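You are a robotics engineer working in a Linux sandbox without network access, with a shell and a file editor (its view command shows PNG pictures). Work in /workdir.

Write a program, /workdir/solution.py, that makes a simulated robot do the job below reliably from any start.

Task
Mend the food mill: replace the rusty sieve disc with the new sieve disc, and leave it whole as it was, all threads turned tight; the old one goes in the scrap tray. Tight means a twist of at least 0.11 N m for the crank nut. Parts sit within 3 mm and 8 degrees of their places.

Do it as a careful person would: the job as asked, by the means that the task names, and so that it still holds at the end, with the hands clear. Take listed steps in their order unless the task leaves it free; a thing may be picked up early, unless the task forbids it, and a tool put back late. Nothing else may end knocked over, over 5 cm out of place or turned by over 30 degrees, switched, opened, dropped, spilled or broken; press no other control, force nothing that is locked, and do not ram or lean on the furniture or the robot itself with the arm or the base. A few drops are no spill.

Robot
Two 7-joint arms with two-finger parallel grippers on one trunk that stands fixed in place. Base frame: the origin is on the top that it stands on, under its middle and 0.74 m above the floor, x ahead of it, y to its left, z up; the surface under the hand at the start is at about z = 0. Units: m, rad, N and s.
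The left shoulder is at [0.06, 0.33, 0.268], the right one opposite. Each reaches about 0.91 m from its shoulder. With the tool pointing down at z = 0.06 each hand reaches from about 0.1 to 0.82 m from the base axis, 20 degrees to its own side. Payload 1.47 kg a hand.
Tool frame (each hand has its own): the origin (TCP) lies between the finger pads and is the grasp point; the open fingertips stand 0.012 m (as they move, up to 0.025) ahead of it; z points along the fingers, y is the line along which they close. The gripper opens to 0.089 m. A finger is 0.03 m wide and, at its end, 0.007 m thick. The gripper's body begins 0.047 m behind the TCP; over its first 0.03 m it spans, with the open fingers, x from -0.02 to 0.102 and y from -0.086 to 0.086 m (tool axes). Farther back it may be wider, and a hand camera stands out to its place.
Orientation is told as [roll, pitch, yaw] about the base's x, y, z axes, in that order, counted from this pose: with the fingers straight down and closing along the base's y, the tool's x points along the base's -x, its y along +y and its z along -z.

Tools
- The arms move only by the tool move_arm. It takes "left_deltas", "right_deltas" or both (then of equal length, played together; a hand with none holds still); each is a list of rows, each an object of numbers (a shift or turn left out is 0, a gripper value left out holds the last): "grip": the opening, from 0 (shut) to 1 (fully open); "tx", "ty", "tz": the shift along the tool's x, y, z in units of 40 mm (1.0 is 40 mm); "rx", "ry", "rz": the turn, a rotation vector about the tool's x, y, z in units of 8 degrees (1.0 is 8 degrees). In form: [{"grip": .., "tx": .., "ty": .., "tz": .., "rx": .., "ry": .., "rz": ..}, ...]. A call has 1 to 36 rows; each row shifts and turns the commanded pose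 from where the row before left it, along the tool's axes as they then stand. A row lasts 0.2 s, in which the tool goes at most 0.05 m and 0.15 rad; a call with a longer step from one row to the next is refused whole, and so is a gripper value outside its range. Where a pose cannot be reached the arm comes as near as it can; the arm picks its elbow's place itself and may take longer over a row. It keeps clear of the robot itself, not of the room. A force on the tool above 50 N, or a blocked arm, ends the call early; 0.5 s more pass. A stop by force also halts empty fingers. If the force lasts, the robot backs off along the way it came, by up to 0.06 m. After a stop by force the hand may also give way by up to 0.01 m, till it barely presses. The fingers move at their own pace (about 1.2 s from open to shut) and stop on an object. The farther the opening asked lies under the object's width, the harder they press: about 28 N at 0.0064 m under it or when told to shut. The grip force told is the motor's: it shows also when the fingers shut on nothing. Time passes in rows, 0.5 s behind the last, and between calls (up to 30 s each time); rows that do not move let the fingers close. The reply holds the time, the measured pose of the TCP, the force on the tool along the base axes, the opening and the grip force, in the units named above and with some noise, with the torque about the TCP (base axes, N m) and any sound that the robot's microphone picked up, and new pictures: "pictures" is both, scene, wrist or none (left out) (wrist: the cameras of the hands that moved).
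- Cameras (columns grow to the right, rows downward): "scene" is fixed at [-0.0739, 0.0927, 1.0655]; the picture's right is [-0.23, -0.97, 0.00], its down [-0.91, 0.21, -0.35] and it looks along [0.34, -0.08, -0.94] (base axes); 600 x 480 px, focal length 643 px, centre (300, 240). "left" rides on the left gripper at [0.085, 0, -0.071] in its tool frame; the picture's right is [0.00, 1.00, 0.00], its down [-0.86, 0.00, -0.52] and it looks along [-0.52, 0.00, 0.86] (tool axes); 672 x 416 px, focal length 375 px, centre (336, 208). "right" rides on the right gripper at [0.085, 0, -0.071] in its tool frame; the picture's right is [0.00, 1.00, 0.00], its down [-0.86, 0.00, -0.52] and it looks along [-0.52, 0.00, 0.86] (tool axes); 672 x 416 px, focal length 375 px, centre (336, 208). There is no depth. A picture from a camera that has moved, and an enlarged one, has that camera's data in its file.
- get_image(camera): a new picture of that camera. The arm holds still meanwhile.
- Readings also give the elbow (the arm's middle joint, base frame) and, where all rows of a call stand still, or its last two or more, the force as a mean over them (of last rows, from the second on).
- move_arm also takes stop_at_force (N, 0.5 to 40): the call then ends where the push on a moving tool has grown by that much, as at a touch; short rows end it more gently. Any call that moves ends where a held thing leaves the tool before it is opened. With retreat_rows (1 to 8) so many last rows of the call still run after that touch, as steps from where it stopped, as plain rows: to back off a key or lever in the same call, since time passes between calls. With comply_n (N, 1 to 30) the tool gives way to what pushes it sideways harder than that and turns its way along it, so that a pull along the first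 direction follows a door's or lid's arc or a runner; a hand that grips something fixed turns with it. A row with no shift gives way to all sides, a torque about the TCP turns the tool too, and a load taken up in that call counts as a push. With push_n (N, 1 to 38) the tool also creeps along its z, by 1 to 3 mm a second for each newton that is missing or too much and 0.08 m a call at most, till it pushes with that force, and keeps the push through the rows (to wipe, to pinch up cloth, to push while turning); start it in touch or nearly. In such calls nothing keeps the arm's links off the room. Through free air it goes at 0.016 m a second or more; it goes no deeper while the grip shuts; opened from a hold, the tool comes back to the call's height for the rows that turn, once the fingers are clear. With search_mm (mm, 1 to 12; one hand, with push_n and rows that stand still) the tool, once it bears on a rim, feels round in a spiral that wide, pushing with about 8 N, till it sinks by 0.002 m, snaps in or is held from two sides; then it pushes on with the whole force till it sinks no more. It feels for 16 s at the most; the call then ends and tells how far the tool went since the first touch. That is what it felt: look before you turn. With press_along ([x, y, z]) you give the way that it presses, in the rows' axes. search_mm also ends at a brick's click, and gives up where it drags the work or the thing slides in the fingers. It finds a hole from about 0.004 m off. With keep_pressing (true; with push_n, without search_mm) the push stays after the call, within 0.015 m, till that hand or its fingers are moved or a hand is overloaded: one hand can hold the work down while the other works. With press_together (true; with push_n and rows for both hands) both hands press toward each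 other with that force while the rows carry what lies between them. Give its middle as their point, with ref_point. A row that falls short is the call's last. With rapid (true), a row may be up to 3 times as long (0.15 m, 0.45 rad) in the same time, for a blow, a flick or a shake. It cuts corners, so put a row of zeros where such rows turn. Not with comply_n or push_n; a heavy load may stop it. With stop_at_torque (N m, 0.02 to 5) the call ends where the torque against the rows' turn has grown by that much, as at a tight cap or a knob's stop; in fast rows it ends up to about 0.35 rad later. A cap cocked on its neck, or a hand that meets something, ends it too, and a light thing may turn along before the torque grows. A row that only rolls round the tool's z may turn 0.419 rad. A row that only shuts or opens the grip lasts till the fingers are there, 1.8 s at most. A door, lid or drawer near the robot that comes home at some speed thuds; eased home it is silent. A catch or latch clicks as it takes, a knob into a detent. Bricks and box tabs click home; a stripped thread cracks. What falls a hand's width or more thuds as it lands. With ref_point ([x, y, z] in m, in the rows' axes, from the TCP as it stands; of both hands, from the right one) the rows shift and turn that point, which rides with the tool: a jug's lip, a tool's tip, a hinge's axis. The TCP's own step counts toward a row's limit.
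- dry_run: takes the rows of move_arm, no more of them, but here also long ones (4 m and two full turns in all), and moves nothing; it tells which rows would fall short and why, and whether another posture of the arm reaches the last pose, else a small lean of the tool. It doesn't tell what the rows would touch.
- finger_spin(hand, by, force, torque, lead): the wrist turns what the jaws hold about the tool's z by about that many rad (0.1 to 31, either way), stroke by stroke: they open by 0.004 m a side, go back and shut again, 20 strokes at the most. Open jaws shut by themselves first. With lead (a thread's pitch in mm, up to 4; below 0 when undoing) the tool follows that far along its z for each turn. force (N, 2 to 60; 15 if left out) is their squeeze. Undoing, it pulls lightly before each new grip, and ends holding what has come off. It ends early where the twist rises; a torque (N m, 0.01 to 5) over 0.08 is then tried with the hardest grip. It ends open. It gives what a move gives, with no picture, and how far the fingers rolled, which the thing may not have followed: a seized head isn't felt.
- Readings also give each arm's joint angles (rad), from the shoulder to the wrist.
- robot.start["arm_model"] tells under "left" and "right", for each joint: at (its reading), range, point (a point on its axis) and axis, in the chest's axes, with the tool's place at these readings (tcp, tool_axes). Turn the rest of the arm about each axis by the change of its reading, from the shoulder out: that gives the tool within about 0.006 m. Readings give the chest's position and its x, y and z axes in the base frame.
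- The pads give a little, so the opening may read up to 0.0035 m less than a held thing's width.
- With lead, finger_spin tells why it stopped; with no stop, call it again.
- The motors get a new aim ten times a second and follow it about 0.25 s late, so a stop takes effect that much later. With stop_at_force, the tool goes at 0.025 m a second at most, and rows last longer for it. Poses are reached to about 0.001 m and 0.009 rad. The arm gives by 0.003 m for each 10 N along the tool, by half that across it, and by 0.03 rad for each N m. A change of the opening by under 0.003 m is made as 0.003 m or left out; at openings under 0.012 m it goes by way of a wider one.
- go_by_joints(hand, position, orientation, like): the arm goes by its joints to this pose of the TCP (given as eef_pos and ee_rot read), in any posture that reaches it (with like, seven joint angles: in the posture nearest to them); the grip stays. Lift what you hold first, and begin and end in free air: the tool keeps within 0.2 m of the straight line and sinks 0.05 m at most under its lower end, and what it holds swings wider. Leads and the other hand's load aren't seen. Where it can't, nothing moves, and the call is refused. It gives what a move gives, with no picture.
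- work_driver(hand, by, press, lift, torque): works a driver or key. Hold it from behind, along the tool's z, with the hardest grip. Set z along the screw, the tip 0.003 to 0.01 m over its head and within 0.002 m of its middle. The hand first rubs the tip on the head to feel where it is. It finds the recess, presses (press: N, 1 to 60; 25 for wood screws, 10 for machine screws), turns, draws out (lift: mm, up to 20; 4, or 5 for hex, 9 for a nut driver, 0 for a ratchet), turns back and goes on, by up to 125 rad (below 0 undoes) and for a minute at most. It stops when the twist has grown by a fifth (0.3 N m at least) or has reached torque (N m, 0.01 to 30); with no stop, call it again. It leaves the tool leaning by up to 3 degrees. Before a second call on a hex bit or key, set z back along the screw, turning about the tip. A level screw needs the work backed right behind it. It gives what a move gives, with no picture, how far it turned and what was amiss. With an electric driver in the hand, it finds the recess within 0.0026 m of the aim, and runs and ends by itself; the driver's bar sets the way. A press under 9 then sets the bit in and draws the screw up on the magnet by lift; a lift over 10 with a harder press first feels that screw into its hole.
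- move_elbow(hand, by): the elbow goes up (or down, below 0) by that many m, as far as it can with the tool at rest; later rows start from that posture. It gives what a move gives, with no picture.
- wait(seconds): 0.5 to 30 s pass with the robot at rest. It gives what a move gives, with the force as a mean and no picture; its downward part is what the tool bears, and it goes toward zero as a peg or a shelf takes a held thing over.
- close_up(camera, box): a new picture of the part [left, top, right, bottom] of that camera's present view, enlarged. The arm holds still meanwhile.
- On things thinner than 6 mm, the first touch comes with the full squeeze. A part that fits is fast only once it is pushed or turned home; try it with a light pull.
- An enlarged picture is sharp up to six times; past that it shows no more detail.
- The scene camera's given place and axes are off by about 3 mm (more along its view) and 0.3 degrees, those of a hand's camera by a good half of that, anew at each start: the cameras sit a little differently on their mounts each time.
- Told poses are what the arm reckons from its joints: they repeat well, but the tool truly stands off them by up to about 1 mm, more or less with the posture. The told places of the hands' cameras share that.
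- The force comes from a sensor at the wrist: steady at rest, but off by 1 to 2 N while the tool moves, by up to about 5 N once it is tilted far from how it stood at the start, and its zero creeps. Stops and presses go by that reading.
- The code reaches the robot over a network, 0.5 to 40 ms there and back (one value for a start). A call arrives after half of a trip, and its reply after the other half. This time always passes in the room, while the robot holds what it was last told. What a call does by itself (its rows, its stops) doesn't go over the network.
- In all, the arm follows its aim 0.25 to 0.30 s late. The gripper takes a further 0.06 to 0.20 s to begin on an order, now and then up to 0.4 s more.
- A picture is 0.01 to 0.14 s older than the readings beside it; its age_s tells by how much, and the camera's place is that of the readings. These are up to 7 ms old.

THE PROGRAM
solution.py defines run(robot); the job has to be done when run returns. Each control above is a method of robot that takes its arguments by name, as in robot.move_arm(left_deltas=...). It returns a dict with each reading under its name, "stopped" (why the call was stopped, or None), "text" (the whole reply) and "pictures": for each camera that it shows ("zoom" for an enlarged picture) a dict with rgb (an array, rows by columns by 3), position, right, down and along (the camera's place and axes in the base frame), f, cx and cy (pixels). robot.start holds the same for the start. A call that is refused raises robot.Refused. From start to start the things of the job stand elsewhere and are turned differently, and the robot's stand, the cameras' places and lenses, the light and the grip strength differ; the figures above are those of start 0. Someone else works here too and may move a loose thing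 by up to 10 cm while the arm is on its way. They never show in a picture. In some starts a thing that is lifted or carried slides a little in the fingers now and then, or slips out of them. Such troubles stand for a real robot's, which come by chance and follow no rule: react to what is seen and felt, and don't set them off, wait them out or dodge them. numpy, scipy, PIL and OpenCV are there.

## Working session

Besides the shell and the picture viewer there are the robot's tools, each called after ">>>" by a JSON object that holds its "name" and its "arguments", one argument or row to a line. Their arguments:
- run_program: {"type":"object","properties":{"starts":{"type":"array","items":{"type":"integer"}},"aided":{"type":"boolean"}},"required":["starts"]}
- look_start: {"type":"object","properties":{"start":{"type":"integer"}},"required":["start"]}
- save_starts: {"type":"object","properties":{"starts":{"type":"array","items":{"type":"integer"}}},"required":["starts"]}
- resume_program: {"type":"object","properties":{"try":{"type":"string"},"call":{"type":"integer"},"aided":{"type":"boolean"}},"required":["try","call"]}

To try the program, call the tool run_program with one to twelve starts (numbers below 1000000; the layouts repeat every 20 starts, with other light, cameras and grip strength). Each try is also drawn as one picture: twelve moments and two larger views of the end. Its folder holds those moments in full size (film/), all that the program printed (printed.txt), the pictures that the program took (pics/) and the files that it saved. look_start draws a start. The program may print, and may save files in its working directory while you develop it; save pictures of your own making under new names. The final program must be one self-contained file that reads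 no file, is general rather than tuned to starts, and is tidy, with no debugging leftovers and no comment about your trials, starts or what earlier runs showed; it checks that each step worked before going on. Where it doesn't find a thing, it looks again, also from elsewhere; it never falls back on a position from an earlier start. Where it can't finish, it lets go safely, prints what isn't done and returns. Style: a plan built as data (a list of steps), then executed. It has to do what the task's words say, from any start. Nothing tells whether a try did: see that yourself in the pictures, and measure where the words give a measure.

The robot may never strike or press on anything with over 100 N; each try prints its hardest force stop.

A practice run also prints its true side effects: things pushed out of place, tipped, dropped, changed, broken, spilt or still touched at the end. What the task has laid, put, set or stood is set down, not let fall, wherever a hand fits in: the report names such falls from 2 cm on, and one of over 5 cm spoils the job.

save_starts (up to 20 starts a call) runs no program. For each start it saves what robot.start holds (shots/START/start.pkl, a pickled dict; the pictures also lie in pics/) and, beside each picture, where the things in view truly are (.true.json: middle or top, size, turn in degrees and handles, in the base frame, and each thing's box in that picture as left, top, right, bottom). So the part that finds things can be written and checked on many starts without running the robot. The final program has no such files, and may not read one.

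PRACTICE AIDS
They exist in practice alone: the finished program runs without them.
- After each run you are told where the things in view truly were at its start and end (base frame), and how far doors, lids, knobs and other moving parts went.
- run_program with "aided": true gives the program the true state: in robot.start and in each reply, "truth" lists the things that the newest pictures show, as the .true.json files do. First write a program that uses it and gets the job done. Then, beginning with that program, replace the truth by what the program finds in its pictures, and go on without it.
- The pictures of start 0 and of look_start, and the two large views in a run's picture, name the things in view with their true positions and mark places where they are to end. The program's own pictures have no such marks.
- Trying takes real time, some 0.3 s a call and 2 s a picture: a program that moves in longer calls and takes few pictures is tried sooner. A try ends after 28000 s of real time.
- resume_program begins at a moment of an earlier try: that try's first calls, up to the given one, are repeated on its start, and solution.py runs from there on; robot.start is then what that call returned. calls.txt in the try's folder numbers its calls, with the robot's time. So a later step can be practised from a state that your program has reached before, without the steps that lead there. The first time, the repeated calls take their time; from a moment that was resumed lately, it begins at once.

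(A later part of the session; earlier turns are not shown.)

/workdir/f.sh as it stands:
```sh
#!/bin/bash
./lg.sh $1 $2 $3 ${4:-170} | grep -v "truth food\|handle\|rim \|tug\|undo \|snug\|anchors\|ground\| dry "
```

```bash
cd /workdir; grep -n "drag" runs/063_start420/log.txt runs/063_start403/log.txt | cut -c1-200; python3 yaws.py 063; cat lg.sh; ./f.sh 063_start403 280 470
```

```text
runs/063_start420/log.txt:84:  [109 204s] drag [ 0.2137 -0.0467  0.1264] [ 0.214  -0.0464  0.1919] [0.2, 0.2, 0.3] 0.0328
runs/063_start420/log.txt:151:  [219 400s] drag [ 0.2189 -0.0424  0.1364] [ 0.2186 -0.0425  0.074 ] [0.4, 0.0, -1.2] 0.0203
runs/063_start420/log.txt:168:  [247 454s] drag [ 0.2194 -0.0416  0.0994] [ 0.2192 -0.0416  0.0965] [0.3, -0.1, -0.1] 0.0221
runs/063_start420/log.txt:169:  [248 455s] drag [ 0.2195 -0.0416  0.0994] [ 0.2192 -0.0416  0.0965] [0.1, -0.1, 0.4] 0.0221
runs/063_start420/log.txt:188:  [275 503s] drag [ 0.2199 -0.0414  0.1224] [ 0.2194 -0.0419  0.1189] [0.3, -0.2, 0.0] 0.0328
runs/063_start420/log.txt:189:  [276 504s] drag [ 0.2195 -0.0417  0.1224] [ 0.2194 -0.0419  0.1189] [0.5, 0.1, 0.1] 0.0328
runs/063_start403/log.txt:186:  [278 512s] drag [ 0.2203 -0.0873  0.0996] [ 0.2198 -0.0873  0.0968] [0.0, -0.3, 0.0] 0.0216
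runs/063_start403/log.txt:187:  [279 513s] drag [ 0.2196 -0.0876  0.0999] [ 0.2198 -0.0873  0.0968] [-0.7, -0.3, 0.2] 0.0216
runs/063_start403/log.txt:274:  [443 854s] drag [ 0.2197 -0.0879  0.1237] [ 0.2198 -0.0883  0.1189] [0.9, 2.2, 0.1] 0.0328
runs/063_start403/log.txt:275:  [444 855s] drag [ 0.2198 -0.0879  0.1235] [ 0.2198 -0.0883  0.1189] [0.5, 0.4, 0.6] 0.0328
63_start403 paddle: +0 +9 +4 crank: +9 +2 | bowl (1, array([-4.,  4.,  0.]))
63_start420 paddle: +0 +3 +0 crank: +3 -2 | bowl (0, array([-1., -3.,  0.]))
#!/bin/bash
# lg.sh run from to [width]
awk -v a=$2 -v b=$3 '{match($0,/\[[0-9]+/); n=substr($0,RSTART+1,RLENGTH-1)+0; if(n>=a&&n<=b) print}' runs/$1/log.txt | sed 's/array//g; s/np.float64//g; s/  */ /g' | cut -c1-${4:-170}
 [282 516s] near paddle 0.6114 [219.8 -86.4 35.5] -107.2717 [-0.2492 -0.1842 0. ] 1
 [282 516s] truth paddle err mm [ 0.1 0. -0.5] yaw -107.3 -107.0 tilt 0.3 0 at [0.217, -0.095, 0.07]
 [282 516s] ===== put the crank back
 [283 516s] chosen right 0.0016 2 0 [ 0.4571 -0.4488 0.028 ] [ 0. 0. -0.] 2.4486
 [287 525s] standing crank [(0.82, ([ 0.457, -0.449, 0. ]), 1.0)]
 [287 525s] truth crank err mm [-0.3 1. -0.2] yaw -157.0 -157.0 tilt 0.0 0 at [0.428, -0.462, 0.017]
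 [290 530s] near crank 0.8223 [ 457.3 -448.8 0. ] -157.0003 [ 0. 0. -0.] 1
 [290 530s] truth crank err mm [ 0.2 0.8 -0.2] yaw -157.0 -157.0 tilt 0.0 0 at [0.428, -0.462, 0.017]
 [292 534s] STOP move_arm stopped in row 11 (right hand): the held thing left the tool; the commanded pose is now the measured one
 [292 534s] PRINT SOUND thud
 [292 534s] PRINT put the crank back: the crank slipped out of the fingers
 [299 546s] fallen crank 0.72x223@(0.454,-0.625,0.021)/168 -0.30x0@(0.220,-0.086,0.094)/0 0.00x0@(0.220,-0.086,0.112)/165
 [320 598s] fallen crank 0.76x304@(0.454,-0.627,0.018)/165 0.33x323@(0.451,-0.627,0.001)/11 -0.30x0@(0.220,-0.086,0.094)/0
 [320 598s] truth crank err mm [-0.5 1.7 0.3] yaw -38.8 117.0 tilt 165.4 165 at [0.438, -0.598, 0.009]
 [320 598s] none right 0 0 0
 [321 598s] chosen right 3.3098 710 0 [ 0.4311 -0.5802 0.0459] [ -3.3 -45.7 0. ] 0.467
 [333 636s] spot [ 0.35 -0.41 0. ] 0.349
 [334 636s] chosen right 1.9891 525 0 [ 0.3181 -0.4262 0.0508] [ 0.2 64.7 0. ] 2.3126
 [340 650s] STOP move_arm stopped in row 9 (right hand): the held thing left the tool; the commanded pose is now the measured one
 [340 650s] PRINT put the crank back: the crank slipped out of the fingers
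 [349 666s] fallen crank 0.70x140@(0.534,-0.279,-0.000)/1 -0.30x0@(0.220,-0.086,0.094)/0 -0.01x7@(0.220,-0.086,0.112)/165
 [369 710s] fallen crank 0.86x327@(0.535,-0.278,-0.001)/1 0.56x298@(0.535,-0.278,0.015)/167 -0.30x0@(0.220,-0.086,0.094)/0
 [369 710s] truth crank err mm [-0.7 1.6 -0.6] yaw -120.6 -120.0 tilt 0.9 0 at [0.519, -0.307, 0.017]
 [373 720s] near paddle 0.5489 [220.1 -85.8 35.3] -107.4481 [0.0075 0.1743 0. ] 1
 [373 720s] truth paddle err mm [ 0.5 0.6 -0.7] yaw -107.4 -107.0 tilt 0.2 0 at [0.217, -0.095, 0.07]
 [373 720s] ===== put the crank back
 [373 720s] none right 2 0 2.5243
 [378 732s] none left 2 0 2.9656
 [379 732s] chosen right 0.4756 2842 0 [ 0.4989 -0.3386 0.0436] [ -0. -12. -0.] 5.2275
 [386 752s] standing crank [(0.75, ([ 0.535, -0.279, 0. ]), 1.0)]
 [386 752s] truth crank err mm [-0.5 0.7 -0.2] yaw -120.3 -120.0 tilt 0.0 0 at [0.519, -0.307, 0.017]
 [390 757s] near crank 0.7703 [ 534.6 -279. 0. ] -120.2175 [ 0. 0. -0.] 1
 [390 757s] truth crank err mm [-0.3 0.6 -0.2] yaw -120.2 -120.0 tilt 0.0 0 at [0.519, -0.307, 0.017]
 [393 764s] PRINT put the crank back: the crank cannot be brought true over the post
 [393 764s] spot [ 0.46 -0.46 0. ] 0.5026
 [394 764s] chosen right 0.0167 105 0 [ 0.423 -0.4761 0.0433] [ -0.4 -12.2 -0. ] 5.4816
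 [401 775s] held crank 0.8176 [ 58.4 1.4 -57.3] [ -0.3 -12.5 -0. ] -359.8459 | 0.7701 [ 61.2 1.2 -59.5] [ -0.4 -12.3 -0. ] -358.2046
 [401 775s] truth crank err mm [-0.9 0.5 0.3] yaw -155.6 -156.0 tilt 0.5 1 at [0.458, -0.46, 0.106]
 [402 775s] chosen right 0.0121 105 0 [ 0.4244 -0.477 0.0434] [ -0.3 -12.5 -0. ] 5.4808
 [404 782s] contact True -0.0001 0.115
 [407 785s] standing crank [(0.77, ([ 0.488, -0.448, 0. ]), 1.0)]
 [407 785s] truth crank err mm [-0.7 0.8 -0.2] yaw -156.0 -156.0 tilt 0.0 0 at [0.46, -0.462, 0.017]
 [410 791s] near paddle 0.6194 [219.4 -85.7 34. ] -107.9033 [ 0.4434 -0.3349 0. ] 1
 [410 791s] truth paddle err mm [-0.2 0.7 -2. ] yaw -107.9 -107.0 tilt 0.6 0 at [0.217, -0.095, 0.07]
 [410 791s] ===== put the crank back
 [411 791s] chosen right 0.0427 2 0 [ 0.4883 -0.4484 0.028 ] [ 0. 0. -0.] 2.4535
 [415 800s] standing crank [(0.06, ([ 0.477, -0.431, 0. ]), 0.0), (0.85, ([ 0.489, -0.399, 0. ]), 0.0)]
 [422 814s] fallen crank 0.85x328@(0.489,-0.399,0.000)/0 0.53x304@(0.489,-0.399,0.015)/163 -0.30x0@(0.220,-0.086,0.094)/0
 [422 814s] truth crank err mm [-0.8 1.7 0.1] yaw -166.3 -166.0 tilt 0.5 0 at [0.459, -0.408, 0.017]
 [423 814s] chosen right 0.0764 2 0 [ 0.4889 -0.3988 0.028 ] [ 0. 0. -0.] 2.7437
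 [427 827s] standing crank [(0.83, ([ 0.489, -0.399, 0. ]), 1.0)]
 [427 827s] truth crank err mm [-0.5 1.5 -0.2] yaw -166.3 -166.0 tilt 0.0 0 at [0.459, -0.408, 0.017]
 [430 832s] near crank 0.827 [ 489.4 -399.2 0. ] -166.3601 [ 0. 0. -0.] 1
 [430 832s] truth crank err mm [-0.4 1.3 -0.2] yaw -166.4 -166.0 tilt 0.0 0 at [0.459, -0.408, 0.017]
 [434 840s] held crank 0.6732 [ -2.7 -0.6 -27.8] [-0.2 3. -0. ] 0.3277 | 0.7048 [ -2.4 -0.5 -28.4] [-0.2 3.9 -0. ] 0.7485
 [434 840s] truth crank err mm [-0.1 2.1 1.1] yaw -107.5 -107.0 tilt 2.8 3 at [0.21, -0.117, 0.163]
 [434 840s] near paddle 0.6295 [219.7 -87. 34. ] -106.9279 [ 0. -0.3349 0. ] 1
 [434 840s] truth paddle err mm [ 0.1 -0.6 -2. ] yaw -106.9 -107.0 tilt 0.3 0 at [0.217, -0.095, 0.07]
 [441 851s] enter [ 0.2201 -0.0878 0.136 ] [ 0.2198 -0.0883 0.1219]
 [443 854s] drag [ 0.2197 -0.0879 0.1237] [ 0.2198 -0.0883 0.1189] [0.9, 2.2, 0.1] 0.0328
 [444 855s] drag [ 0.2198 -0.0879 0.1235] [ 0.2198 -0.0883 0.1189] [0.5, 0.4, 0.6] 0.0328
 [444 855s] down 0.0016 [0.5, 0.4, 0.6]
 [448 859s] near crank 0.7885 [219.8 -86.2 96.9] -97.8526 [ 0.5 11.9 -0. ] 1
 [448 859s] truth crank err mm [-0. 1.7 -0.2] yaw -97.9 -98.0 tilt 11.9 12 at [0.215, -0.122, 0.107]
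 [448 859s] ===== start the crank nut on its thread
 [449 859s] chosen right 0.0012 42 0 [ 0.3809 -0.2505 0.0275] [ 0. 0. -0.] 2.5438
 [453 867s] standing crank nut [(0.63, ([ 0.38, -0.25, 0. ]), 1.0)]
 [453 867s] truth crank nut err mm [-0.7 1.6 -0.5] yaw 73.9 21.0 tilt 0.0 0 at [0.381, -0.252, 0.009]
 [456 872s] near crank nut 0.5344 [ 380.5 -250.8 0. ] 73.878 [0. 0. 0.] 1
 [456 872s] truth crank nut err mm [-0.5 1.2 -0.5] yaw 73.9 21.0 tilt 0.0 0 at [0.381, -0.252, 0.009]
 [459 876s] STOP move_arm stopped in row 6 (right hand): the held thing left the tool; the commanded pose is now the measured one
 [459 876s] PRINT start the crank nut on its thread: the crank nut slipped out of the fingers
 [467 890s] near crank 0.7833 [218.7 -85.3 95.5] -93.2747 [ 1.6 12.8 0. ] 1
 [467 890s] near paddle 0.4312 [220.1 -87. 36. ] 139.6813 [0. 0. 0.] 2
 [467 890s] fallen crank nut 0.42x282@(0.343,-0.274,0.012)/86 0.26x266@(0.327,-0.280,0.014)/94 0.18x80@(0.251,-0.129,0.051)/46
 [467 890s] truth crank nut err mm [6.6 4. 6.9] yaw -43.7 -70.0 tilt 86.2 90 at [0.336, -0.278, 0.014]
 [467 890s] none right 0 0 0
```

```bash
cd /workdir; rm -rf old/src_v13; cp -r src old/src_v13; df -h /workdir | tail -1
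```

```text
/dev/vda        252G  5.9G   76G   8% /
```

>>> {"name": "run_program", "arguments": {
  "starts": [424,425,426,427,428,429,430,431,432,433,434,435],
  "aided": true
}}

```text
start 424: the program ran to its end; ended at 726 s after 363 calls; force stops 0; side effects: none; picture: runs/064_start424/film.png
truly, at the start (base frame, m): food mill bowl middle [0.317, 0.02, 0.059], turned -95.0 degrees; sieve disc middle [0.338, -0.249, 0.01], turned -3.0 degrees; mill paddle middle [0.303, -0.039, 0.07], turned -95.0 degrees; mill crank middle [0.301, -0.063, 0.11], turned -95.0 degrees; crank nut middle [0.304, -0.031, 0.117], turned -95.0 degrees; rusty sieve disc middle [0.304, -0.031, 0.042], turned -95.0 degrees; scrap tray inside top [0.3, 0.27, 0.004], turned -90.0 degrees; leaflet middle [0.592, -0.022, 0.133], turned -105.0 degrees; scrap tray middle [0.3, 0.27, 0.01], turned -90.0 degrees
truly, at the end (base frame, m): food mill bowl middle [0.318, 0.017, 0.059], turned -95.0 degrees; sieve disc middle [0.305, -0.034, 0.042], turned 29.0 degrees; mill paddle middle [0.305, -0.042, 0.07], turned -94.0 degrees; mill crank middle [0.303, -0.065, 0.111], turned -96.0 degrees; crank nut middle [0.306, -0.034, 0.117], turned 73.0 degrees; rusty sieve disc middle [0.3, 0.271, 0.014], turned -54.0 degrees; scrap tray inside top [0.3, 0.27, 0.004], turned -90.0 degrees
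[249] put the crank back: the crank is not where it was expected
[363] The mill is mended.

start 425: the program ran to its end; ended at 620 s after 309 calls; force stops 0; side effects: none; picture: runs/064_start425/film.png
truly, at the start (base frame, m): food mill bowl middle [0.38, -0.017, 0.059], turned -60.0 degrees; sieve disc middle [0.197, -0.311, 0.01], turned 17.0 degrees; mill paddle middle [0.402, -0.073, 0.07], turned -60.0 degrees; mill crank middle [0.414, -0.094, 0.11], turned -60.0 degrees; crank nut middle [0.398, -0.066, 0.117], turned -60.0 degrees; rusty sieve disc middle [0.398, -0.066, 0.042], turned -60.0 degrees; scrap tray inside top [0.3, 0.27, 0.004], turned -90.0 degrees; leaflet middle [0.668, -0.004, 0.133], turned -89.0 degrees; scrap tray middle [0.3, 0.27, 0.01], turned -90.0 degrees
truly, at the end (base frame, m): food mill bowl middle [0.386, -0.015, 0.059], turned -69.0 degrees; sieve disc middle [0.397, -0.067, 0.042], turned 43.0 degrees; mill paddle middle [0.4, -0.074, 0.07], turned -66.0 degrees; mill crank middle [0.409, -0.095, 0.11], turned -68.0 degrees; crank nut middle [0.397, -0.066, 0.117], turned 70.0 degrees; rusty sieve disc middle [0.301, 0.27, 0.014], turned -22.0 degrees; scrap tray inside top [0.3, 0.27, 0.004], turned -90.0 degrees
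[309] The mill is mended.

start 426: the program ran to its end; ended at 672 s after 350 calls; force stops 0; side effects: none; picture: runs/064_start426/film.png
truly, at the start (base frame, m): food mill bowl middle [0.342, -0.044, 0.059], turned -89.0 degrees; sieve disc middle [0.241, -0.284, 0.01], turned -93.0 degrees; mill paddle middle [0.334, -0.104, 0.07], turned -89.0 degrees; mill crank middle [0.335, -0.127, 0.11], turned -89.0 degrees; crank nut middle [0.334, -0.095, 0.117], turned -89.0 degrees; rusty sieve disc middle [0.334, -0.095, 0.042], turned -89.0 degrees; scrap tray inside top [0.3, 0.27, 0.004], turned -90.0 degrees; leaflet middle [0.621, -0.071, 0.133], turned -104.0 degrees; scrap tray middle [0.3, 0.27, 0.01], turned -90.0 degrees
truly, at the end (base frame, m): food mill bowl middle [0.344, -0.047, 0.059], turned -92.0 degrees; sieve disc middle [0.334, -0.097, 0.042], turned -77.0 degrees; mill paddle middle [0.334, -0.106, 0.07], turned -92.0 degrees; rusty sieve disc middle [0.3, 0.266, 0.014], turned 2.0 degrees; scrap tray inside top [0.3, 0.27, 0.004], turned -90.0 degrees
[172] put the rusty disc in the scrap tray: the rusty sieve disc slipped out of the fingers
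[350] The mill is mended.

start 427: the program ran to its end; ended at 630 s after 320 calls; force stops 0; side effects: none; picture: runs/064_start427/film.png
truly, at the start (base frame, m): food mill bowl middle [0.304, 0.003, 0.059], turned -71.0 degrees; sieve disc middle [0.245, -0.293, 0.01], turned 118.0 degrees; mill paddle middle [0.316, -0.056, 0.07], turned -71.0 degrees; mill crank middle [0.324, -0.078, 0.11], turned -71.0 degrees; crank nut middle [0.313, -0.048, 0.117], turned -71.0 degrees; rusty sieve disc middle [0.313, -0.048, 0.042], turned -71.0 degrees; scrap tray inside top [0.3, 0.27, 0.004], turned -90.0 degrees; leaflet middle [0.652, -0.005, 0.133], turned -95.0 degrees; scrap tray middle [0.3, 0.27, 0.01], turned -90.0 degrees
truly, at the end (base frame, m): food mill bowl middle [0.304, 0.001, 0.059], turned -71.0 degrees; sieve disc middle [0.313, -0.049, 0.042], turned 153.0 degrees; mill paddle middle [0.316, -0.057, 0.07], turned -70.0 degrees; mill crank middle [0.324, -0.079, 0.111], turned -70.0 degrees; rusty sieve disc middle [0.3, 0.27, 0.014], turned -32.0 degrees; scrap tray inside top [0.3, 0.27, 0.004], turned -90.0 degrees
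[320] The mill is mended.

start 428: the program ran to its end; ended at 653 s after 322 calls; force stops 0; side effects: none; picture: runs/064_start428/film.png
truly, at the start (base frame, m): food mill bowl middle [0.379, -0.146, 0.059], turned -75.0 degrees; sieve disc middle [0.209, -0.45, 0.01], turned -15.0 degrees; mill paddle middle [0.386, -0.206, 0.07], turned -75.0 degrees; mill crank middle [0.393, -0.228, 0.11], turned -75.0 degrees; crank nut middle [0.384, -0.197, 0.117], turned -75.0 degrees; rusty sieve disc middle [0.384, -0.197, 0.042], turned -75.0 degrees; scrap tray inside top [0.3, 0.12, 0.004], turned -90.0 degrees; scrap tray middle [0.3, 0.12, 0.01], turned -90.0 degrees
truly, at the end (base frame, m): food mill bowl middle [0.377, -0.145, 0.059], turned -76.0 degrees; sieve disc middle [0.382, -0.197, 0.042], turned 47.0 degrees; mill paddle middle [0.384, -0.205, 0.07], turned -75.0 degrees; mill crank middle [0.389, -0.227, 0.11], turned -77.0 degrees; crank nut middle [0.381, -0.197, 0.117], turned -3.0 degrees; rusty sieve disc middle [0.299, 0.12, 0.014], turned -75.0 degrees; scrap tray inside top [0.3, 0.12, 0.004], turned -90.0 degrees
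[199] put the new disc in: the new sieve disc slipped out of the fingers
[322] The mill is mended.

start 429: the program ran to its end; ended at 751 s after 384 calls; force stops 0; side effects: none; picture: runs/064_start429/film.png
truly, at the start (base frame, m): food mill bowl middle [0.321, -0.017, 0.059], turned -90.0 degrees; sieve disc middle [0.227, -0.27, 0.01], turned -167.0 degrees; mill paddle middle [0.313, -0.077, 0.07], turned -90.0 degrees; mill crank middle [0.313, -0.1, 0.11], turned -90.0 degrees; crank nut middle [0.313, -0.068, 0.117], turned -90.0 degrees; rusty sieve disc middle [0.313, -0.068, 0.042], turned -90.0 degrees; scrap tray inside top [0.25, 0.32, 0.004], turned -90.0 degrees; leaflet middle [0.585, 0.006, 0.133], turned -99.0 degrees
truly, at the end (base frame, m): food mill bowl middle [0.321, -0.017, 0.059], turned -91.0 degrees; sieve disc middle [0.313, -0.068, 0.042], turned -140.0 degrees; mill paddle middle [0.312, -0.077, 0.07], turned -90.0 degrees; mill crank middle [0.312, -0.1, 0.11], turned -92.0 degrees; crank nut middle [0.312, -0.068, 0.117], turned 65.0 degrees; rusty sieve disc middle [0.252, 0.318, 0.014], turned 96.0 degrees; scrap tray inside top [0.25, 0.32, 0.004], turned -90.0 degrees
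[184] put the rusty disc in the scrap tray: the rusty sieve disc slipped out of the fingers
[384] The mill is mended.

start 430: the program ran to its end; ended at 614 s after 318 calls; force stops 0; side effects: none; picture: runs/064_start430/film.png
truly, at the start (base frame, m): food mill bowl middle [0.347, 0.112, 0.059], turned -95.0 degrees; sieve disc middle [0.162, -0.181, 0.01], turned -6.0 degrees; mill paddle middle [0.332, 0.053, 0.07], turned -95.0 degrees; mill crank middle [0.331, 0.03, 0.11], turned -95.0 degrees; crank nut middle [0.334, 0.062, 0.117], turned -95.0 degrees; rusty sieve disc middle [0.334, 0.062, 0.042], turned -95.0 degrees; scrap tray inside top [0.3, 0.37, 0.004], turned -90.0 degrees; scrap tray middle [0.3, 0.37, 0.01], turned -90.0 degrees; leaflet middle [0.615, 0.063, 0.133], turned -97.0 degrees
truly, at the end (base frame, m): food mill bowl middle [0.346, 0.11, 0.059], turned -99.0 degrees; sieve disc middle [0.33, 0.06, 0.042], turned -8.0 degrees; mill paddle middle [0.328, 0.052, 0.07], turned -99.0 degrees; mill crank middle [0.325, 0.029, 0.11], turned -100.0 degrees; rusty sieve disc middle [0.3, 0.37, 0.014], turned -41.0 degrees; scrap tray inside top [0.3, 0.37, 0.004], turned -90.0 degrees; scrap tray middle [0.3, 0.37, 0.01], turned -90.0 degrees
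[318] The mill is mended.

start 431: the program ran to its end; ended at 1076 s after 488 calls; force stops 0; side effects: none; picture: runs/064_start431/film.png
truly, at the start (base frame, m): food mill bowl middle [0.263, 0.015, 0.059], turned -96.0 degrees; sieve disc middle [0.296, -0.238, 0.01], turned -105.0 degrees; mill paddle middle [0.248, -0.044, 0.07], turned -96.0 degrees; mill crank middle [0.246, -0.067, 0.11], turned -96.0 degrees; crank nut middle [0.249, -0.035, 0.117], turned -96.0 degrees; rusty sieve disc middle [0.249, -0.035, 0.042], turned -96.0 degrees; scrap tray inside top [0.3, 0.27, 0.004], turned -90.0 degrees; leaflet middle [0.646, 0.01, 0.133], turned -81.0 degrees; scrap tray middle [0.3, 0.27, 0.01], turned -90.0 degrees
truly, at the end (base frame, m): food mill bowl middle [0.262, 0.012, 0.059], turned -97.0 degrees; sieve disc middle [0.248, -0.038, 0.042], turned -59.0 degrees; mill paddle middle [0.248, -0.047, 0.07], turned -92.0 degrees; mill crank middle [0.247, -0.07, 0.11], turned -94.0 degrees; crank nut middle [0.248, -0.038, 0.117], turned 50.0 degrees; rusty sieve disc middle [0.301, 0.272, 0.014], turned -42.0 degrees; scrap tray inside top [0.3, 0.27, 0.004], turned -90.0 degrees
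[108] lift the crank off and lay it aside: the crank slipped out of the fingers
[350] put the crank back: the crank slipped out of the fingers
[488] The mill is mended.

start 432: the program ran to its end; ended at 711 s after 365 calls; force stops 0; side effects: none; picture: runs/064_start432/film.png
truly, at the start (base frame, m): food mill bowl middle [0.407, 0.007, 0.059], turned -90.0 degrees; sieve disc middle [0.116, -0.158, 0.01], turned -53.0 degrees; mill paddle middle [0.399, -0.053, 0.07], turned -90.0 degrees; mill crank middle [0.399, -0.077, 0.11], turned -90.0 degrees; crank nut middle [0.399, -0.044, 0.117], turned -90.0 degrees; rusty sieve disc middle [0.399, -0.044, 0.042], turned -90.0 degrees; scrap tray inside top [0.3, 0.27, 0.004], turned -90.0 degrees; scrap tray middle [0.3, 0.27, 0.01], turned -90.0 degrees; leaflet middle [0.649, 0.078, 0.133], turned -97.0 degrees
truly, at the end (base frame, m): food mill bowl middle [0.39, 0.007, 0.059], turned -68.0 degrees; sieve disc middle [0.401, -0.044, 0.042], turned -86.0 degrees; rusty sieve disc middle [0.301, 0.272, 0.014], turned -31.0 degrees; scrap tray inside top [0.3, 0.27, 0.004], turned -90.0 degrees
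[93] undo the crank nut and lay it aside: the crank nut slipped out of the fingers
[365] The mill is mended.

start 433: the program ran to its end; ended at 700 s after 359 calls; force stops 0; side effects: none; picture: runs/064_start433/film.png
truly, at the start (base frame, m): food mill bowl middle [0.283, -0.035, 0.059], turned -79.0 degrees; sieve disc middle [0.287, -0.333, 0.01], turned -138.0 degrees; mill paddle middle [0.285, -0.095, 0.07], turned -79.0 degrees; mill crank middle [0.29, -0.119, 0.11], turned -79.0 degrees; crank nut middle [0.284, -0.087, 0.117], turned -79.0 degrees; rusty sieve disc middle [0.284, -0.087, 0.042], turned -79.0 degrees; scrap tray inside top [0.25, 0.27, 0.004], turned -90.0 degrees; leaflet middle [0.56, 0.083, 0.133], turned -101.0 degrees; scrap tray middle [0.25, 0.27, 0.01], turned -90.0 degrees
truly, at the end (base frame, m): food mill bowl middle [0.282, -0.036, 0.059], turned -80.0 degrees; sieve disc middle [0.282, -0.088, 0.042], turned -89.0 degrees; mill paddle middle [0.284, -0.096, 0.07], turned -78.0 degrees; mill crank middle [0.289, -0.119, 0.11], turned -80.0 degrees; crank nut middle [0.282, -0.088, 0.117], turned -16.0 degrees; rusty sieve disc middle [0.25, 0.272, 0.014], turned -52.0 degrees; scrap tray inside top [0.25, 0.27, 0.004], turned -90.0 degrees
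[133] lift the paddle out and lay it aside: the paddle slipped out of the fingers
[359] The mill is mended.

start 434: the program ran to its end; ended at 678 s after 352 calls; force stops 0; side effects: none; picture: runs/064_start434/film.png
truly, at the start (base frame, m): food mill bowl middle [0.251, -0.002, 0.059], turned -91.0 degrees; sieve disc middle [0.272, -0.299, 0.01], turned -34.0 degrees; mill paddle middle [0.24, -0.062, 0.07], turned -91.0 degrees; mill crank middle [0.24, -0.085, 0.11], turned -91.0 degrees; crank nut middle [0.241, -0.053, 0.117], turned -91.0 degrees; rusty sieve disc middle [0.241, -0.053, 0.042], turned -91.0 degrees; scrap tray inside top [0.3, 0.27, 0.004], turned -90.0 degrees; leaflet middle [0.569, -0.094, 0.133], turned -78.0 degrees; scrap tray middle [0.3, 0.27, 0.01], turned -90.0 degrees
truly, at the end (base frame, m): food mill bowl middle [0.249, -0.004, 0.059], turned -92.0 degrees; sieve disc middle [0.239, -0.055, 0.042], turned 15.0 degrees; mill paddle middle [0.239, -0.063, 0.07], turned -89.0 degrees; mill crank middle [0.239, -0.087, 0.11], turned -91.0 degrees; rusty sieve disc middle [0.3, 0.271, 0.014], turned -51.0 degrees; scrap tray inside top [0.3, 0.27, 0.004], turned -90.0 degrees
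[352] The mill is mended.

start 435: the program ran to its end; ended at 618 s after 316 calls; force stops 0; side effects: none; picture: runs/064_start435/film.png
truly, at the start (base frame, m): food mill bowl middle [0.348, 0.002, 0.059], turned -69.0 degrees; sieve disc middle [0.224, -0.271, 0.01], turned -151.0 degrees; mill paddle middle [0.361, -0.058, 0.07], turned -69.0 degrees; mill crank middle [0.37, -0.079, 0.11], turned -69.0 degrees; crank nut middle [0.358, -0.049, 0.117], turned -69.0 degrees; rusty sieve disc middle [0.358, -0.049, 0.042], turned -69.0 degrees; scrap tray inside top [0.3, 0.27, 0.004], turned -90.0 degrees; scrap tray middle [0.3, 0.27, 0.01], turned -90.0 degrees; leaflet middle [0.65, -0.02, 0.133], turned -96.0 degrees
truly, at the end (base frame, m): food mill bowl middle [0.347, 0.0, 0.059], turned -67.0 degrees; sieve disc middle [0.359, -0.051, 0.042], turned -127.0 degrees; mill paddle middle [0.362, -0.058, 0.07], turned -72.0 degrees; mill crank middle [0.369, -0.081, 0.11], turned -74.0 degrees; crank nut middle [0.359, -0.05, 0.117], turned -138.0 degrees; rusty sieve disc middle [0.301, 0.272, 0.014], turned -32.0 degrees; scrap tray inside top [0.3, 0.27, 0.004], turned -90.0 degrees
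[316] The mill is mended.
```

```bash
cd /workdir; python3 yaws.py 064; grep -n "truth food mill\|=====\|PRINT" runs/064_start432/log.txt | cut -c1-170 | head -50; grep -n "truth food mill\|=====\|PRINT" runs/064_start425/log.txt | cut -c1-170 | head -50
```

```text
64_start424 paddle: +0 +4 +1 crank: +4 -1 | bowl (0, array([ 1., -3.,  0.]))
64_start425 paddle: +0 +4 +3 crank: +4 +1 | bowl (-9, array([6., 2., 0.]))
64_start426 paddle: +0 +3 +0 crank: +3 -1 | bowl (-3, array([ 2., -3.,  0.]))
64_start427 paddle: -11 +3 +1 crank: +3 +1 | bowl (0, array([ 0., -2.,  0.]))
64_start428 paddle: +1 +3 +1 crank: +3 -1 | bowl (-1, array([-2.,  1.,  0.]))
64_start429 paddle: -5 +4 +1 crank: +4 -1 | bowl (-1, array([0., 0., 0.]))
64_start430 paddle: +0 +3 +0 crank: +2 -1 | bowl (-4, array([-1., -2.,  0.]))
64_start431 paddle: +0 +6 +5 crank: +6 +3 | bowl (-1, array([-1., -3.,  0.]))
64_start432 paddle: -12 +3 -1 crank: +2 -3 | bowl (22, array([-17.,   0.,   0.]))
64_start433 paddle: +1 +3 +2 crank: +3 +0 | bowl (-1, array([-1., -1.,  0.]))
64_start434 paddle: +0 +4 +3 crank: +4 +1 | bowl (-1, array([-2., -2.,  0.]))
64_start435 paddle: +8 +2 -5 crank: +2 -7 | bowl (2, array([-1., -2.,  0.]))
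1:  [0 0s] ===== find the mill, the tray and the new disc
16:  [16 29s] ===== note how the mill is built
19:  [18 39s]    truth food mill bowl err mm [ 3. -0.  0.] yaw -89.4 -90.0 tilt 0.0 0 at [0.407, 0.007, 0.059]
21:  [20 42s]    truth food mill bowl err mm [ 0.5 -2.1  0. ] yaw -89.4 -90.0 tilt 0.0 0 at [0.407, 0.007, 0.059]
24:  [22 46s]    truth food mill bowl err mm [-1.8  0.8  0. ] yaw -89.4 -90.0 tilt 0.0 0 at [0.407, 0.007, 0.059]
27:  [24 50s]    truth food mill bowl err mm [0.7 2.8 0. ] yaw -89.5 -90.0 tilt 0.0 0 at [0.407, 0.007, 0.059]
32:  [24 50s] ===== undo the crank nut and lay it aside
36:  [28 55s]    truth food mill bowl err mm [1.  0.3 0. ] yaw -89.6 -90.0 tilt 0.0 0 at [0.407, 0.007, 0.059]
68:  [93 177s] PRINT undo the crank nut and lay it aside: the crank nut slipped out of the fingers
71:  [101 190s]    truth food mill bowl err mm [-0.2  0.6  0. ] yaw -90.2 -90.0 tilt 0.0 0 at [0.408, 0.007, 0.059]
78:  [101 190s] ===== undo the crank nut and lay it aside
82:  [105 210s]    truth food mill bowl err mm [0.1 0.1 0. ] yaw -90.3 -90.0 tilt 0.0 0 at [0.408, 0.007, 0.059]
106:  [132 254s] ===== lift the crank off and lay it aside
109:  [136 259s]    truth food mill bowl err mm [0.4 1.  0. ] yaw -90.3 -68.0 tilt 0.0 0 at [0.389, 0.007, 0.059]
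123:  [156 295s] ===== lift the paddle out and lay it aside
126:  [163 304s]    truth food mill bowl err mm [0.6 1.  0. ] yaw -90.3 -68.0 tilt 0.0 0 at [0.389, 0.007, 0.059]
138:  [184 344s] ===== put the rusty disc in the scrap tray
141:  [195 366s]    truth food mill bowl err mm [0.8 0.7 0. ] yaw -67.9 -68.0 tilt 0.0 0 at [0.389, 0.007, 0.059]
144:  [197 370s]    truth food mill bowl err mm [ 1.4 -0.   0. ] yaw -67.9 -68.0 tilt 0.0 0 at [0.389, 0.007, 0.059]
147:  [199 374s]    truth food mill bowl err mm [1.9 0.5 0. ] yaw -67.1 -68.0 tilt 0.0 0 at [0.389, 0.007, 0.059]
149:  [201 378s]    truth food mill bowl err mm [1.2 1.2 0. ] yaw -67.1 -68.0 tilt 0.0 0 at [0.389, 0.007, 0.059]
154:  [205 381s]    truth food mill bowl err mm [1.4 0.8 0. ] yaw -67.6 -68.0 tilt 0.0 0 at [0.389, 0.007, 0.059]
170:  [231 428s] ===== put the new disc in
180:  [251 466s]    truth food mill bowl err mm [1.6 0.8 0. ] yaw -67.2 -68.0 tilt 0.0 0 at [0.389, 0.007, 0.059]
185:  [258 480s]    truth food mill bowl err mm [1.2 0.8 0. ] yaw -67.4 -68.0 tilt 0.0 0 at [0.389, 0.007, 0.059]
188:  [258 480s] ===== put the paddle back
197:  [271 502s]    truth food mill bowl err mm [0.7 0.8 0. ] yaw -67.4 -68.0 tilt 0.0 0 at [0.389, 0.007, 0.059]
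202:  [280 519s]    truth food mill bowl err mm [0.8 0.6 0. ] yaw -67.4 -68.0 tilt 0.0 0 at [0.389, 0.007, 0.059]
205:  [280 519s] ===== put the crank back
214:  [298 549s]    truth food mill bowl err mm [0.8 0.6 0. ] yaw -67.4 -68.0 tilt 0.0 0 at [0.389, 0.007, 0.059]
222:  [307 563s]    truth food mill bowl err mm [0.7 0.6 0. ] yaw -67.4 -68.0 tilt 0.0 0 at [0.389, 0.007, 0.059]
225:  [307 563s] ===== start the crank nut on its thread
237:  [319 584s]    truth food mill bowl err mm [0.6 0.3 0. ] yaw -67.8 -68.0 tilt 0.0 0 at [0.389, 0.007, 0.059]
242:  [327 602s] ===== turn the crank nut tight
255:  [355 689s] ===== check that the mill is whole
258:  [358 692s]    truth food mill bowl err mm [-0.7  0.4  0. ] yaw -68.4 -68.0 tilt 0.0 0 at [0.39, 0.007, 0.059]
260:  [360 695s]    truth food mill bowl err mm [-0.6  0.6  0. ] yaw -68.4 -68.0 tilt 0.0 0 at [0.39, 0.007, 0.059]
269:  [360 695s] ===== take the hands clear
270:  [365 711s] PRINT The mill is mended.
1:  [0 0s] ===== find the mill, the tray and the new disc
16:  [16 30s] ===== note how the mill is built
19:  [18 39s]    truth food mill bowl err mm [-2.  -0.1  0. ] yaw -60.5 -60.0 tilt 0.0 0 at [0.38, -0.017, 0.059]
21:  [20 43s]    truth food mill bowl err mm [0.7 2.1 0. ] yaw -60.5 -60.0 tilt 0.0 0 at [0.38, -0.017, 0.059]
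24:  [22 47s]    truth food mill bowl err mm [ 2.9 -0.7  0. ] yaw -60.2 -60.0 tilt 0.0 0 at [0.38, -0.017, 0.059]
26:  [24 50s]    truth food mill bowl err mm [ 0.1 -3.2  0. ] yaw -60.2 -60.0 tilt 0.0 0 at [0.38, -0.017, 0.059]
31:  [24 50s] ===== undo the crank nut and lay it aside
35:  [27 55s]    truth food mill bowl err mm [ 0.3 -0.6  0. ] yaw -60.5 -60.0 tilt 0.0 0 at [0.38, -0.017, 0.059]
71:  [93 187s] ===== lift the crank off and lay it aside
74:  [97 192s]    truth food mill bowl err mm [ 0.6 -0.3  0. ] yaw -60.5 -61.0 tilt 0.0 0 at [0.38, -0.018, 0.059]
88:  [115 222s] ===== lift the paddle out and lay it aside
91:  [119 228s]    truth food mill bowl err mm [ 0.8 -0.3  0. ] yaw -60.5 -61.0 tilt 0.0 0 at [0.38, -0.018, 0.059]
103:  [136 258s] ===== put the rusty disc in the scrap tray
106:  [146 283s]    truth food mill bowl err mm [ 1.6 -0.1  0. ] yaw -61.0 -61.0 tilt 0.0 0 at [0.38, -0.018, 0.059]
108:  [148 287s]    truth food mill bowl err mm [-1.6  1.5  0. ] yaw -61.0 -61.0 tilt 0.0 0 at [0.38, -0.018, 0.059]
111:  [150 291s]    truth food mill bowl err mm [-3.2 -1.8  0. ] yaw -61.2 -61.0 tilt 0.0 0 at [0.38, -0.018, 0.059]
113:  [152 295s]    truth food mill bowl err mm [ 0.1 -3.4  0. ] yaw -61.2 -61.0 tilt 0.0 0 at [0.38, -0.018, 0.059]
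118:  [156 298s]    truth food mill bowl err mm [-0.7 -1.   0. ] yaw -61.1 -61.0 tilt 0.0 0 at [0.38, -0.018, 0.059]
134:  [179 341s] ===== put the new disc in
144:  [199 377s]    truth food mill bowl err mm [-0.2 -0.2  0. ] yaw -61.3 -61.0 tilt 0.0 0 at [0.38, -0.018, 0.059]
149:  [207 394s]    truth food mill bowl err mm [-0.3 -0.2  0. ] yaw -61.2 -61.0 tilt 0.0 0 at [0.38, -0.018, 0.059]
152:  [207 394s] ===== put the paddle back
162:  [219 413s]    truth food mill bowl err mm [-0.2 -0.4  0. ] yaw -61.4 -61.0 tilt 0.0 0 at [0.38, -0.018, 0.059]
169:  [227 428s]    truth food mill bowl err mm [-0.1 -0.3  0. ] yaw -61.3 -61.0 tilt 0.0 0 at [0.38, -0.018, 0.059]
172:  [227 428s] ===== put the crank back
181:  [240 451s]    truth food mill bowl err mm [ 0.1 -0.4  0. ] yaw -61.3 -61.0 tilt 0.0 0 at [0.38, -0.018, 0.059]
189:  [250 467s]    truth food mill bowl err mm [ 0.2 -0.4  0. ] yaw -61.3 -61.0 tilt 0.0 0 at [0.38, -0.018, 0.059]
192:  [250 467s] ===== start the crank nut on its thread
204:  [262 487s]    truth food mill bowl err mm [ 0.3 -0.2  0. ] yaw -61.7 -61.0 tilt 0.0 0 at [0.38, -0.018, 0.059]
211:  [272 508s] ===== turn the crank nut tight
223:  [299 601s] ===== check that the mill is whole
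226:  [302 604s]    truth food mill bowl err mm [ 1.  -0.6  0. ] yaw -69.3 -69.0 tilt 0.0 0 at [0.386, -0.015, 0.059]
228:  [304 607s]    truth food mill bowl err mm [ 0.6 -0.5  0. ] yaw -69.3 -69.0 tilt 0.0 0 at [0.386, -0.015, 0.059]
237:  [304 607s] ===== take the hands clear
238:  [309 620s] PRINT The mill is mended.
```

```bash
cd /workdir; ./lg.sh 064_start432 10 100 190 | grep -v "tug\| dry "
```

```text
 [16 29s] rim 0.7718 [ 0.3992 -0.047 0. ]
 [16 29s] handle 0.8209 -89.7642
 [16 29s] standing scrap tray [(0.92, ([0.302, 0.269, 0. ]), 0.8875), (0.32, ([ 0.428, -0.073, 0. ]), 0.0), (0.76, ([0.647, 0.218, 0. ]), 0.0)]
 [16 29s] standing scrap tray [(0.89, ([0.3 , 0.271, 0. ]), 0.975), (0.36, ([ 0.427, -0.054, 0. ]), 0.0)]
 [16 29s] standing scrap tray [(0.87, ([0.3 , 0.269, 0. ]), 0.8888888888888888), (0.53, ([0.632, 0.135, 0. ]), 0.0)]
 [16 29s] standing scrap tray [(0.28, ([ 0.386, -0.022, 0. ]), 0.0)]
 [16 29s] standing scrap tray [(0.3, ([ 0.386, -0.034, 0. ]), 0.0), (0.18, ([ 0.093, -0.143, 0. ]), 0.0)]
 [16 29s] standing scrap tray [(0.45, ([ 0.577, -0.06 , 0. ]), 0.0), (0.81, ([ 0.605, -0.061, 0. ]), 0.0)]
 [16 29s] standing new sieve disc [(0.33, ([0.636, 0.232, 0. ]), 0.9375), (0.24, ([0.609, 0.049, 0. ]), 0.9090909090909091), (0.13, ([ 0.368, -0.1 , 0. ]), 1.0), (0.18, ([0.275, 0.296, 0. ])
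 [16 29s] standing new sieve disc [(0.21, ([ 0.384, -0.05 , 0. ]), 0.55), (0.08, ([-0.048, 0.386, 0. ]), 1.0), (0.18, ([0.275, 0.249, 0. ]), 0.0), (0.16, ([0.325, 0.249, 0. ]), 0.0), (0.18, 
 [16 29s] standing new sieve disc [(0.15, ([0.609, 0.104, 0. ]), 1.0), (0.19, ([0.32 , 0.237, 0. ]), 0.0), (0.18, ([0.333, 0.292, 0. ]), 0.0), (0.26, ([0.621, 0.219, 0. ]), 0.909090909090909
 [16 29s] standing new sieve disc [(0.17, ([ 0.362, -0.014, 0. ]), 0.825), (0.17, ([0.458, 0.026, 0. ]), 0.975), (0.17, ([0.387, 0.047, 0. ]), 0.95), (0.64, ([ 0.122, -0.159, 0. ]), 1.0)]
 [16 29s] standing new sieve disc [(0.85, ([ 0.116, -0.161, 0. ]), 1.0), (0.37, ([0.615, 0.132, 0. ]), 0.8846153846153846), (0.06, ([-0.033, -0.401, 0. ]), 1.0), (0.23, ([ 0.365, -0.019, 0. 
 [16 29s] standing new sieve disc [(0.2, ([ 0.579, -0.067, 0. ]), 1.0), (0.09, ([ 0.403, -0.09 , 0. ]), 0.4)]
 [16 29s] ===== note how the mill is built
 [18 39s] rim 0.7901 [ 0.4015 -0.0443 -0.0009]
 [18 39s] handle 0.914 -89.3914
 [18 39s] truth food mill bowl err mm [ 3. -0. 0.] yaw -89.4 -90.0 tilt 0.0 0 at [0.407, 0.007, 0.059]
 [20 42s] rim 0.7803 [ 0.399 -0.0464 -0.0006]
 [20 42s] truth food mill bowl err mm [ 0.5 -2.1 0. ] yaw -89.4 -90.0 tilt 0.0 0 at [0.407, 0.007, 0.059]
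 [22 46s] rim 0.8838 [ 0.3967 -0.0435 -0.0003]
 [22 46s] handle 0.859 -89.4447
 [22 46s] truth food mill bowl err mm [-1.8 0.8 0. ] yaw -89.4 -90.0 tilt 0.0 0 at [0.407, 0.007, 0.059]
 [24 50s] rim 0.9186 [ 0.3992 -0.0415 -0.0007]
 [24 50s] handle 0.8852 -89.4584
 [24 50s] truth food mill bowl err mm [0.7 2.8 0. ] yaw -89.5 -90.0 tilt 0.0 0 at [0.407, 0.007, 0.059]
 [24 50s] mount right [-0.7 -1.6 -1.8] [ 0.0327 0.1713 -0. ] [0.79, 0.78, 0.88, 0.92]
 [24 50s] handle 0.852 -89.5094
 [24 50s] crank 0.6102 [ 0.3993 -0.0441 0.094 ] -89.5057
 [24 50s] paddle [0.71, 0.25, 0.22, 0.26]
 [24 50s] ===== undo the crank nut and lay it aside
 [25 50s] chosen right 0.0007 42 0 [ 0.3991 -0.0439 0.1362] [ 0. 0. -0.] 5.4046
 [28 55s] rim 0.9629 [ 0.3995 -0.044 0. ]
 [28 55s] handle 0.8517 -89.5557
 [28 55s] truth food mill bowl err mm [1. 0.3 0. ] yaw -89.6 -90.0 tilt 0.0 0 at [0.407, 0.007, 0.059]
 [31 59s] near crank nut 0.599 [399.4 -44.3 108.7] -89.5557 [0. 0. 0.] 1
 [31 59s] truth crank nut err mm [ 0.4 -0.3 0.2] yaw -89.6 -90.0 tilt 0.0 0 at [0.399, -0.044, 0.117]
 [33 66s] loosened [ 0.3981 -0.0442 0.136 ] [-2.4, -1.9, 1.9] -0.03
 [34 69s] undo 0.0 [ 0.4004 -0.0442 0.1368] [3.0, 0.5, -0.7] 0.03 -2.313
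 [41 83s] undo 3.572 [ 0.4003 -0.0448 0.1376] [0.9, -2.1, -2.1] 0.03 -2.101
 [47 94s] undo 8.032 [ 0.4 -0.0449 0.139 ] [1.5, -1.8, -2.4] 0.0281 -2.103
 [53 106s] undo 12.504 [ 0.3999 -0.0448 0.1396] [0.9, -2.3, -2.4] 0.0297 -2.101
 [59 118s] undo 16.982 [ 0.4 -0.0448 0.1409] [-0.1, -2.9, -0.2] 0.03 -2.103
 [66 131s] undo 21.46 [ 0.4007 -0.0445 0.1419] [1.4, -2.9, -0.6] 0.0275 -2.1
 [72 142s] undo 25.925 [ 0.4006 -0.0448 0.1424] [0.7, -2.1, -0.3] 0.0297 -2.115
 [79 155s] undo 30.406 [ 0.3995 -0.0444 0.1438] [-1.1, -3.2, 1.8] 0.0297 -2.117
 [86 168s] undo 34.885 [ 0.3994 -0.0441 0.1446] [1.1, -1.8, -0.5] 0.0275 -2.114
 [93 177s] STOP move_arm stopped in row 5 (right hand): the held thing left the tool; the commanded pose is now the measured one
 [93 177s] PRINT undo the crank nut and lay it aside: the crank nut slipped out of the fingers
```

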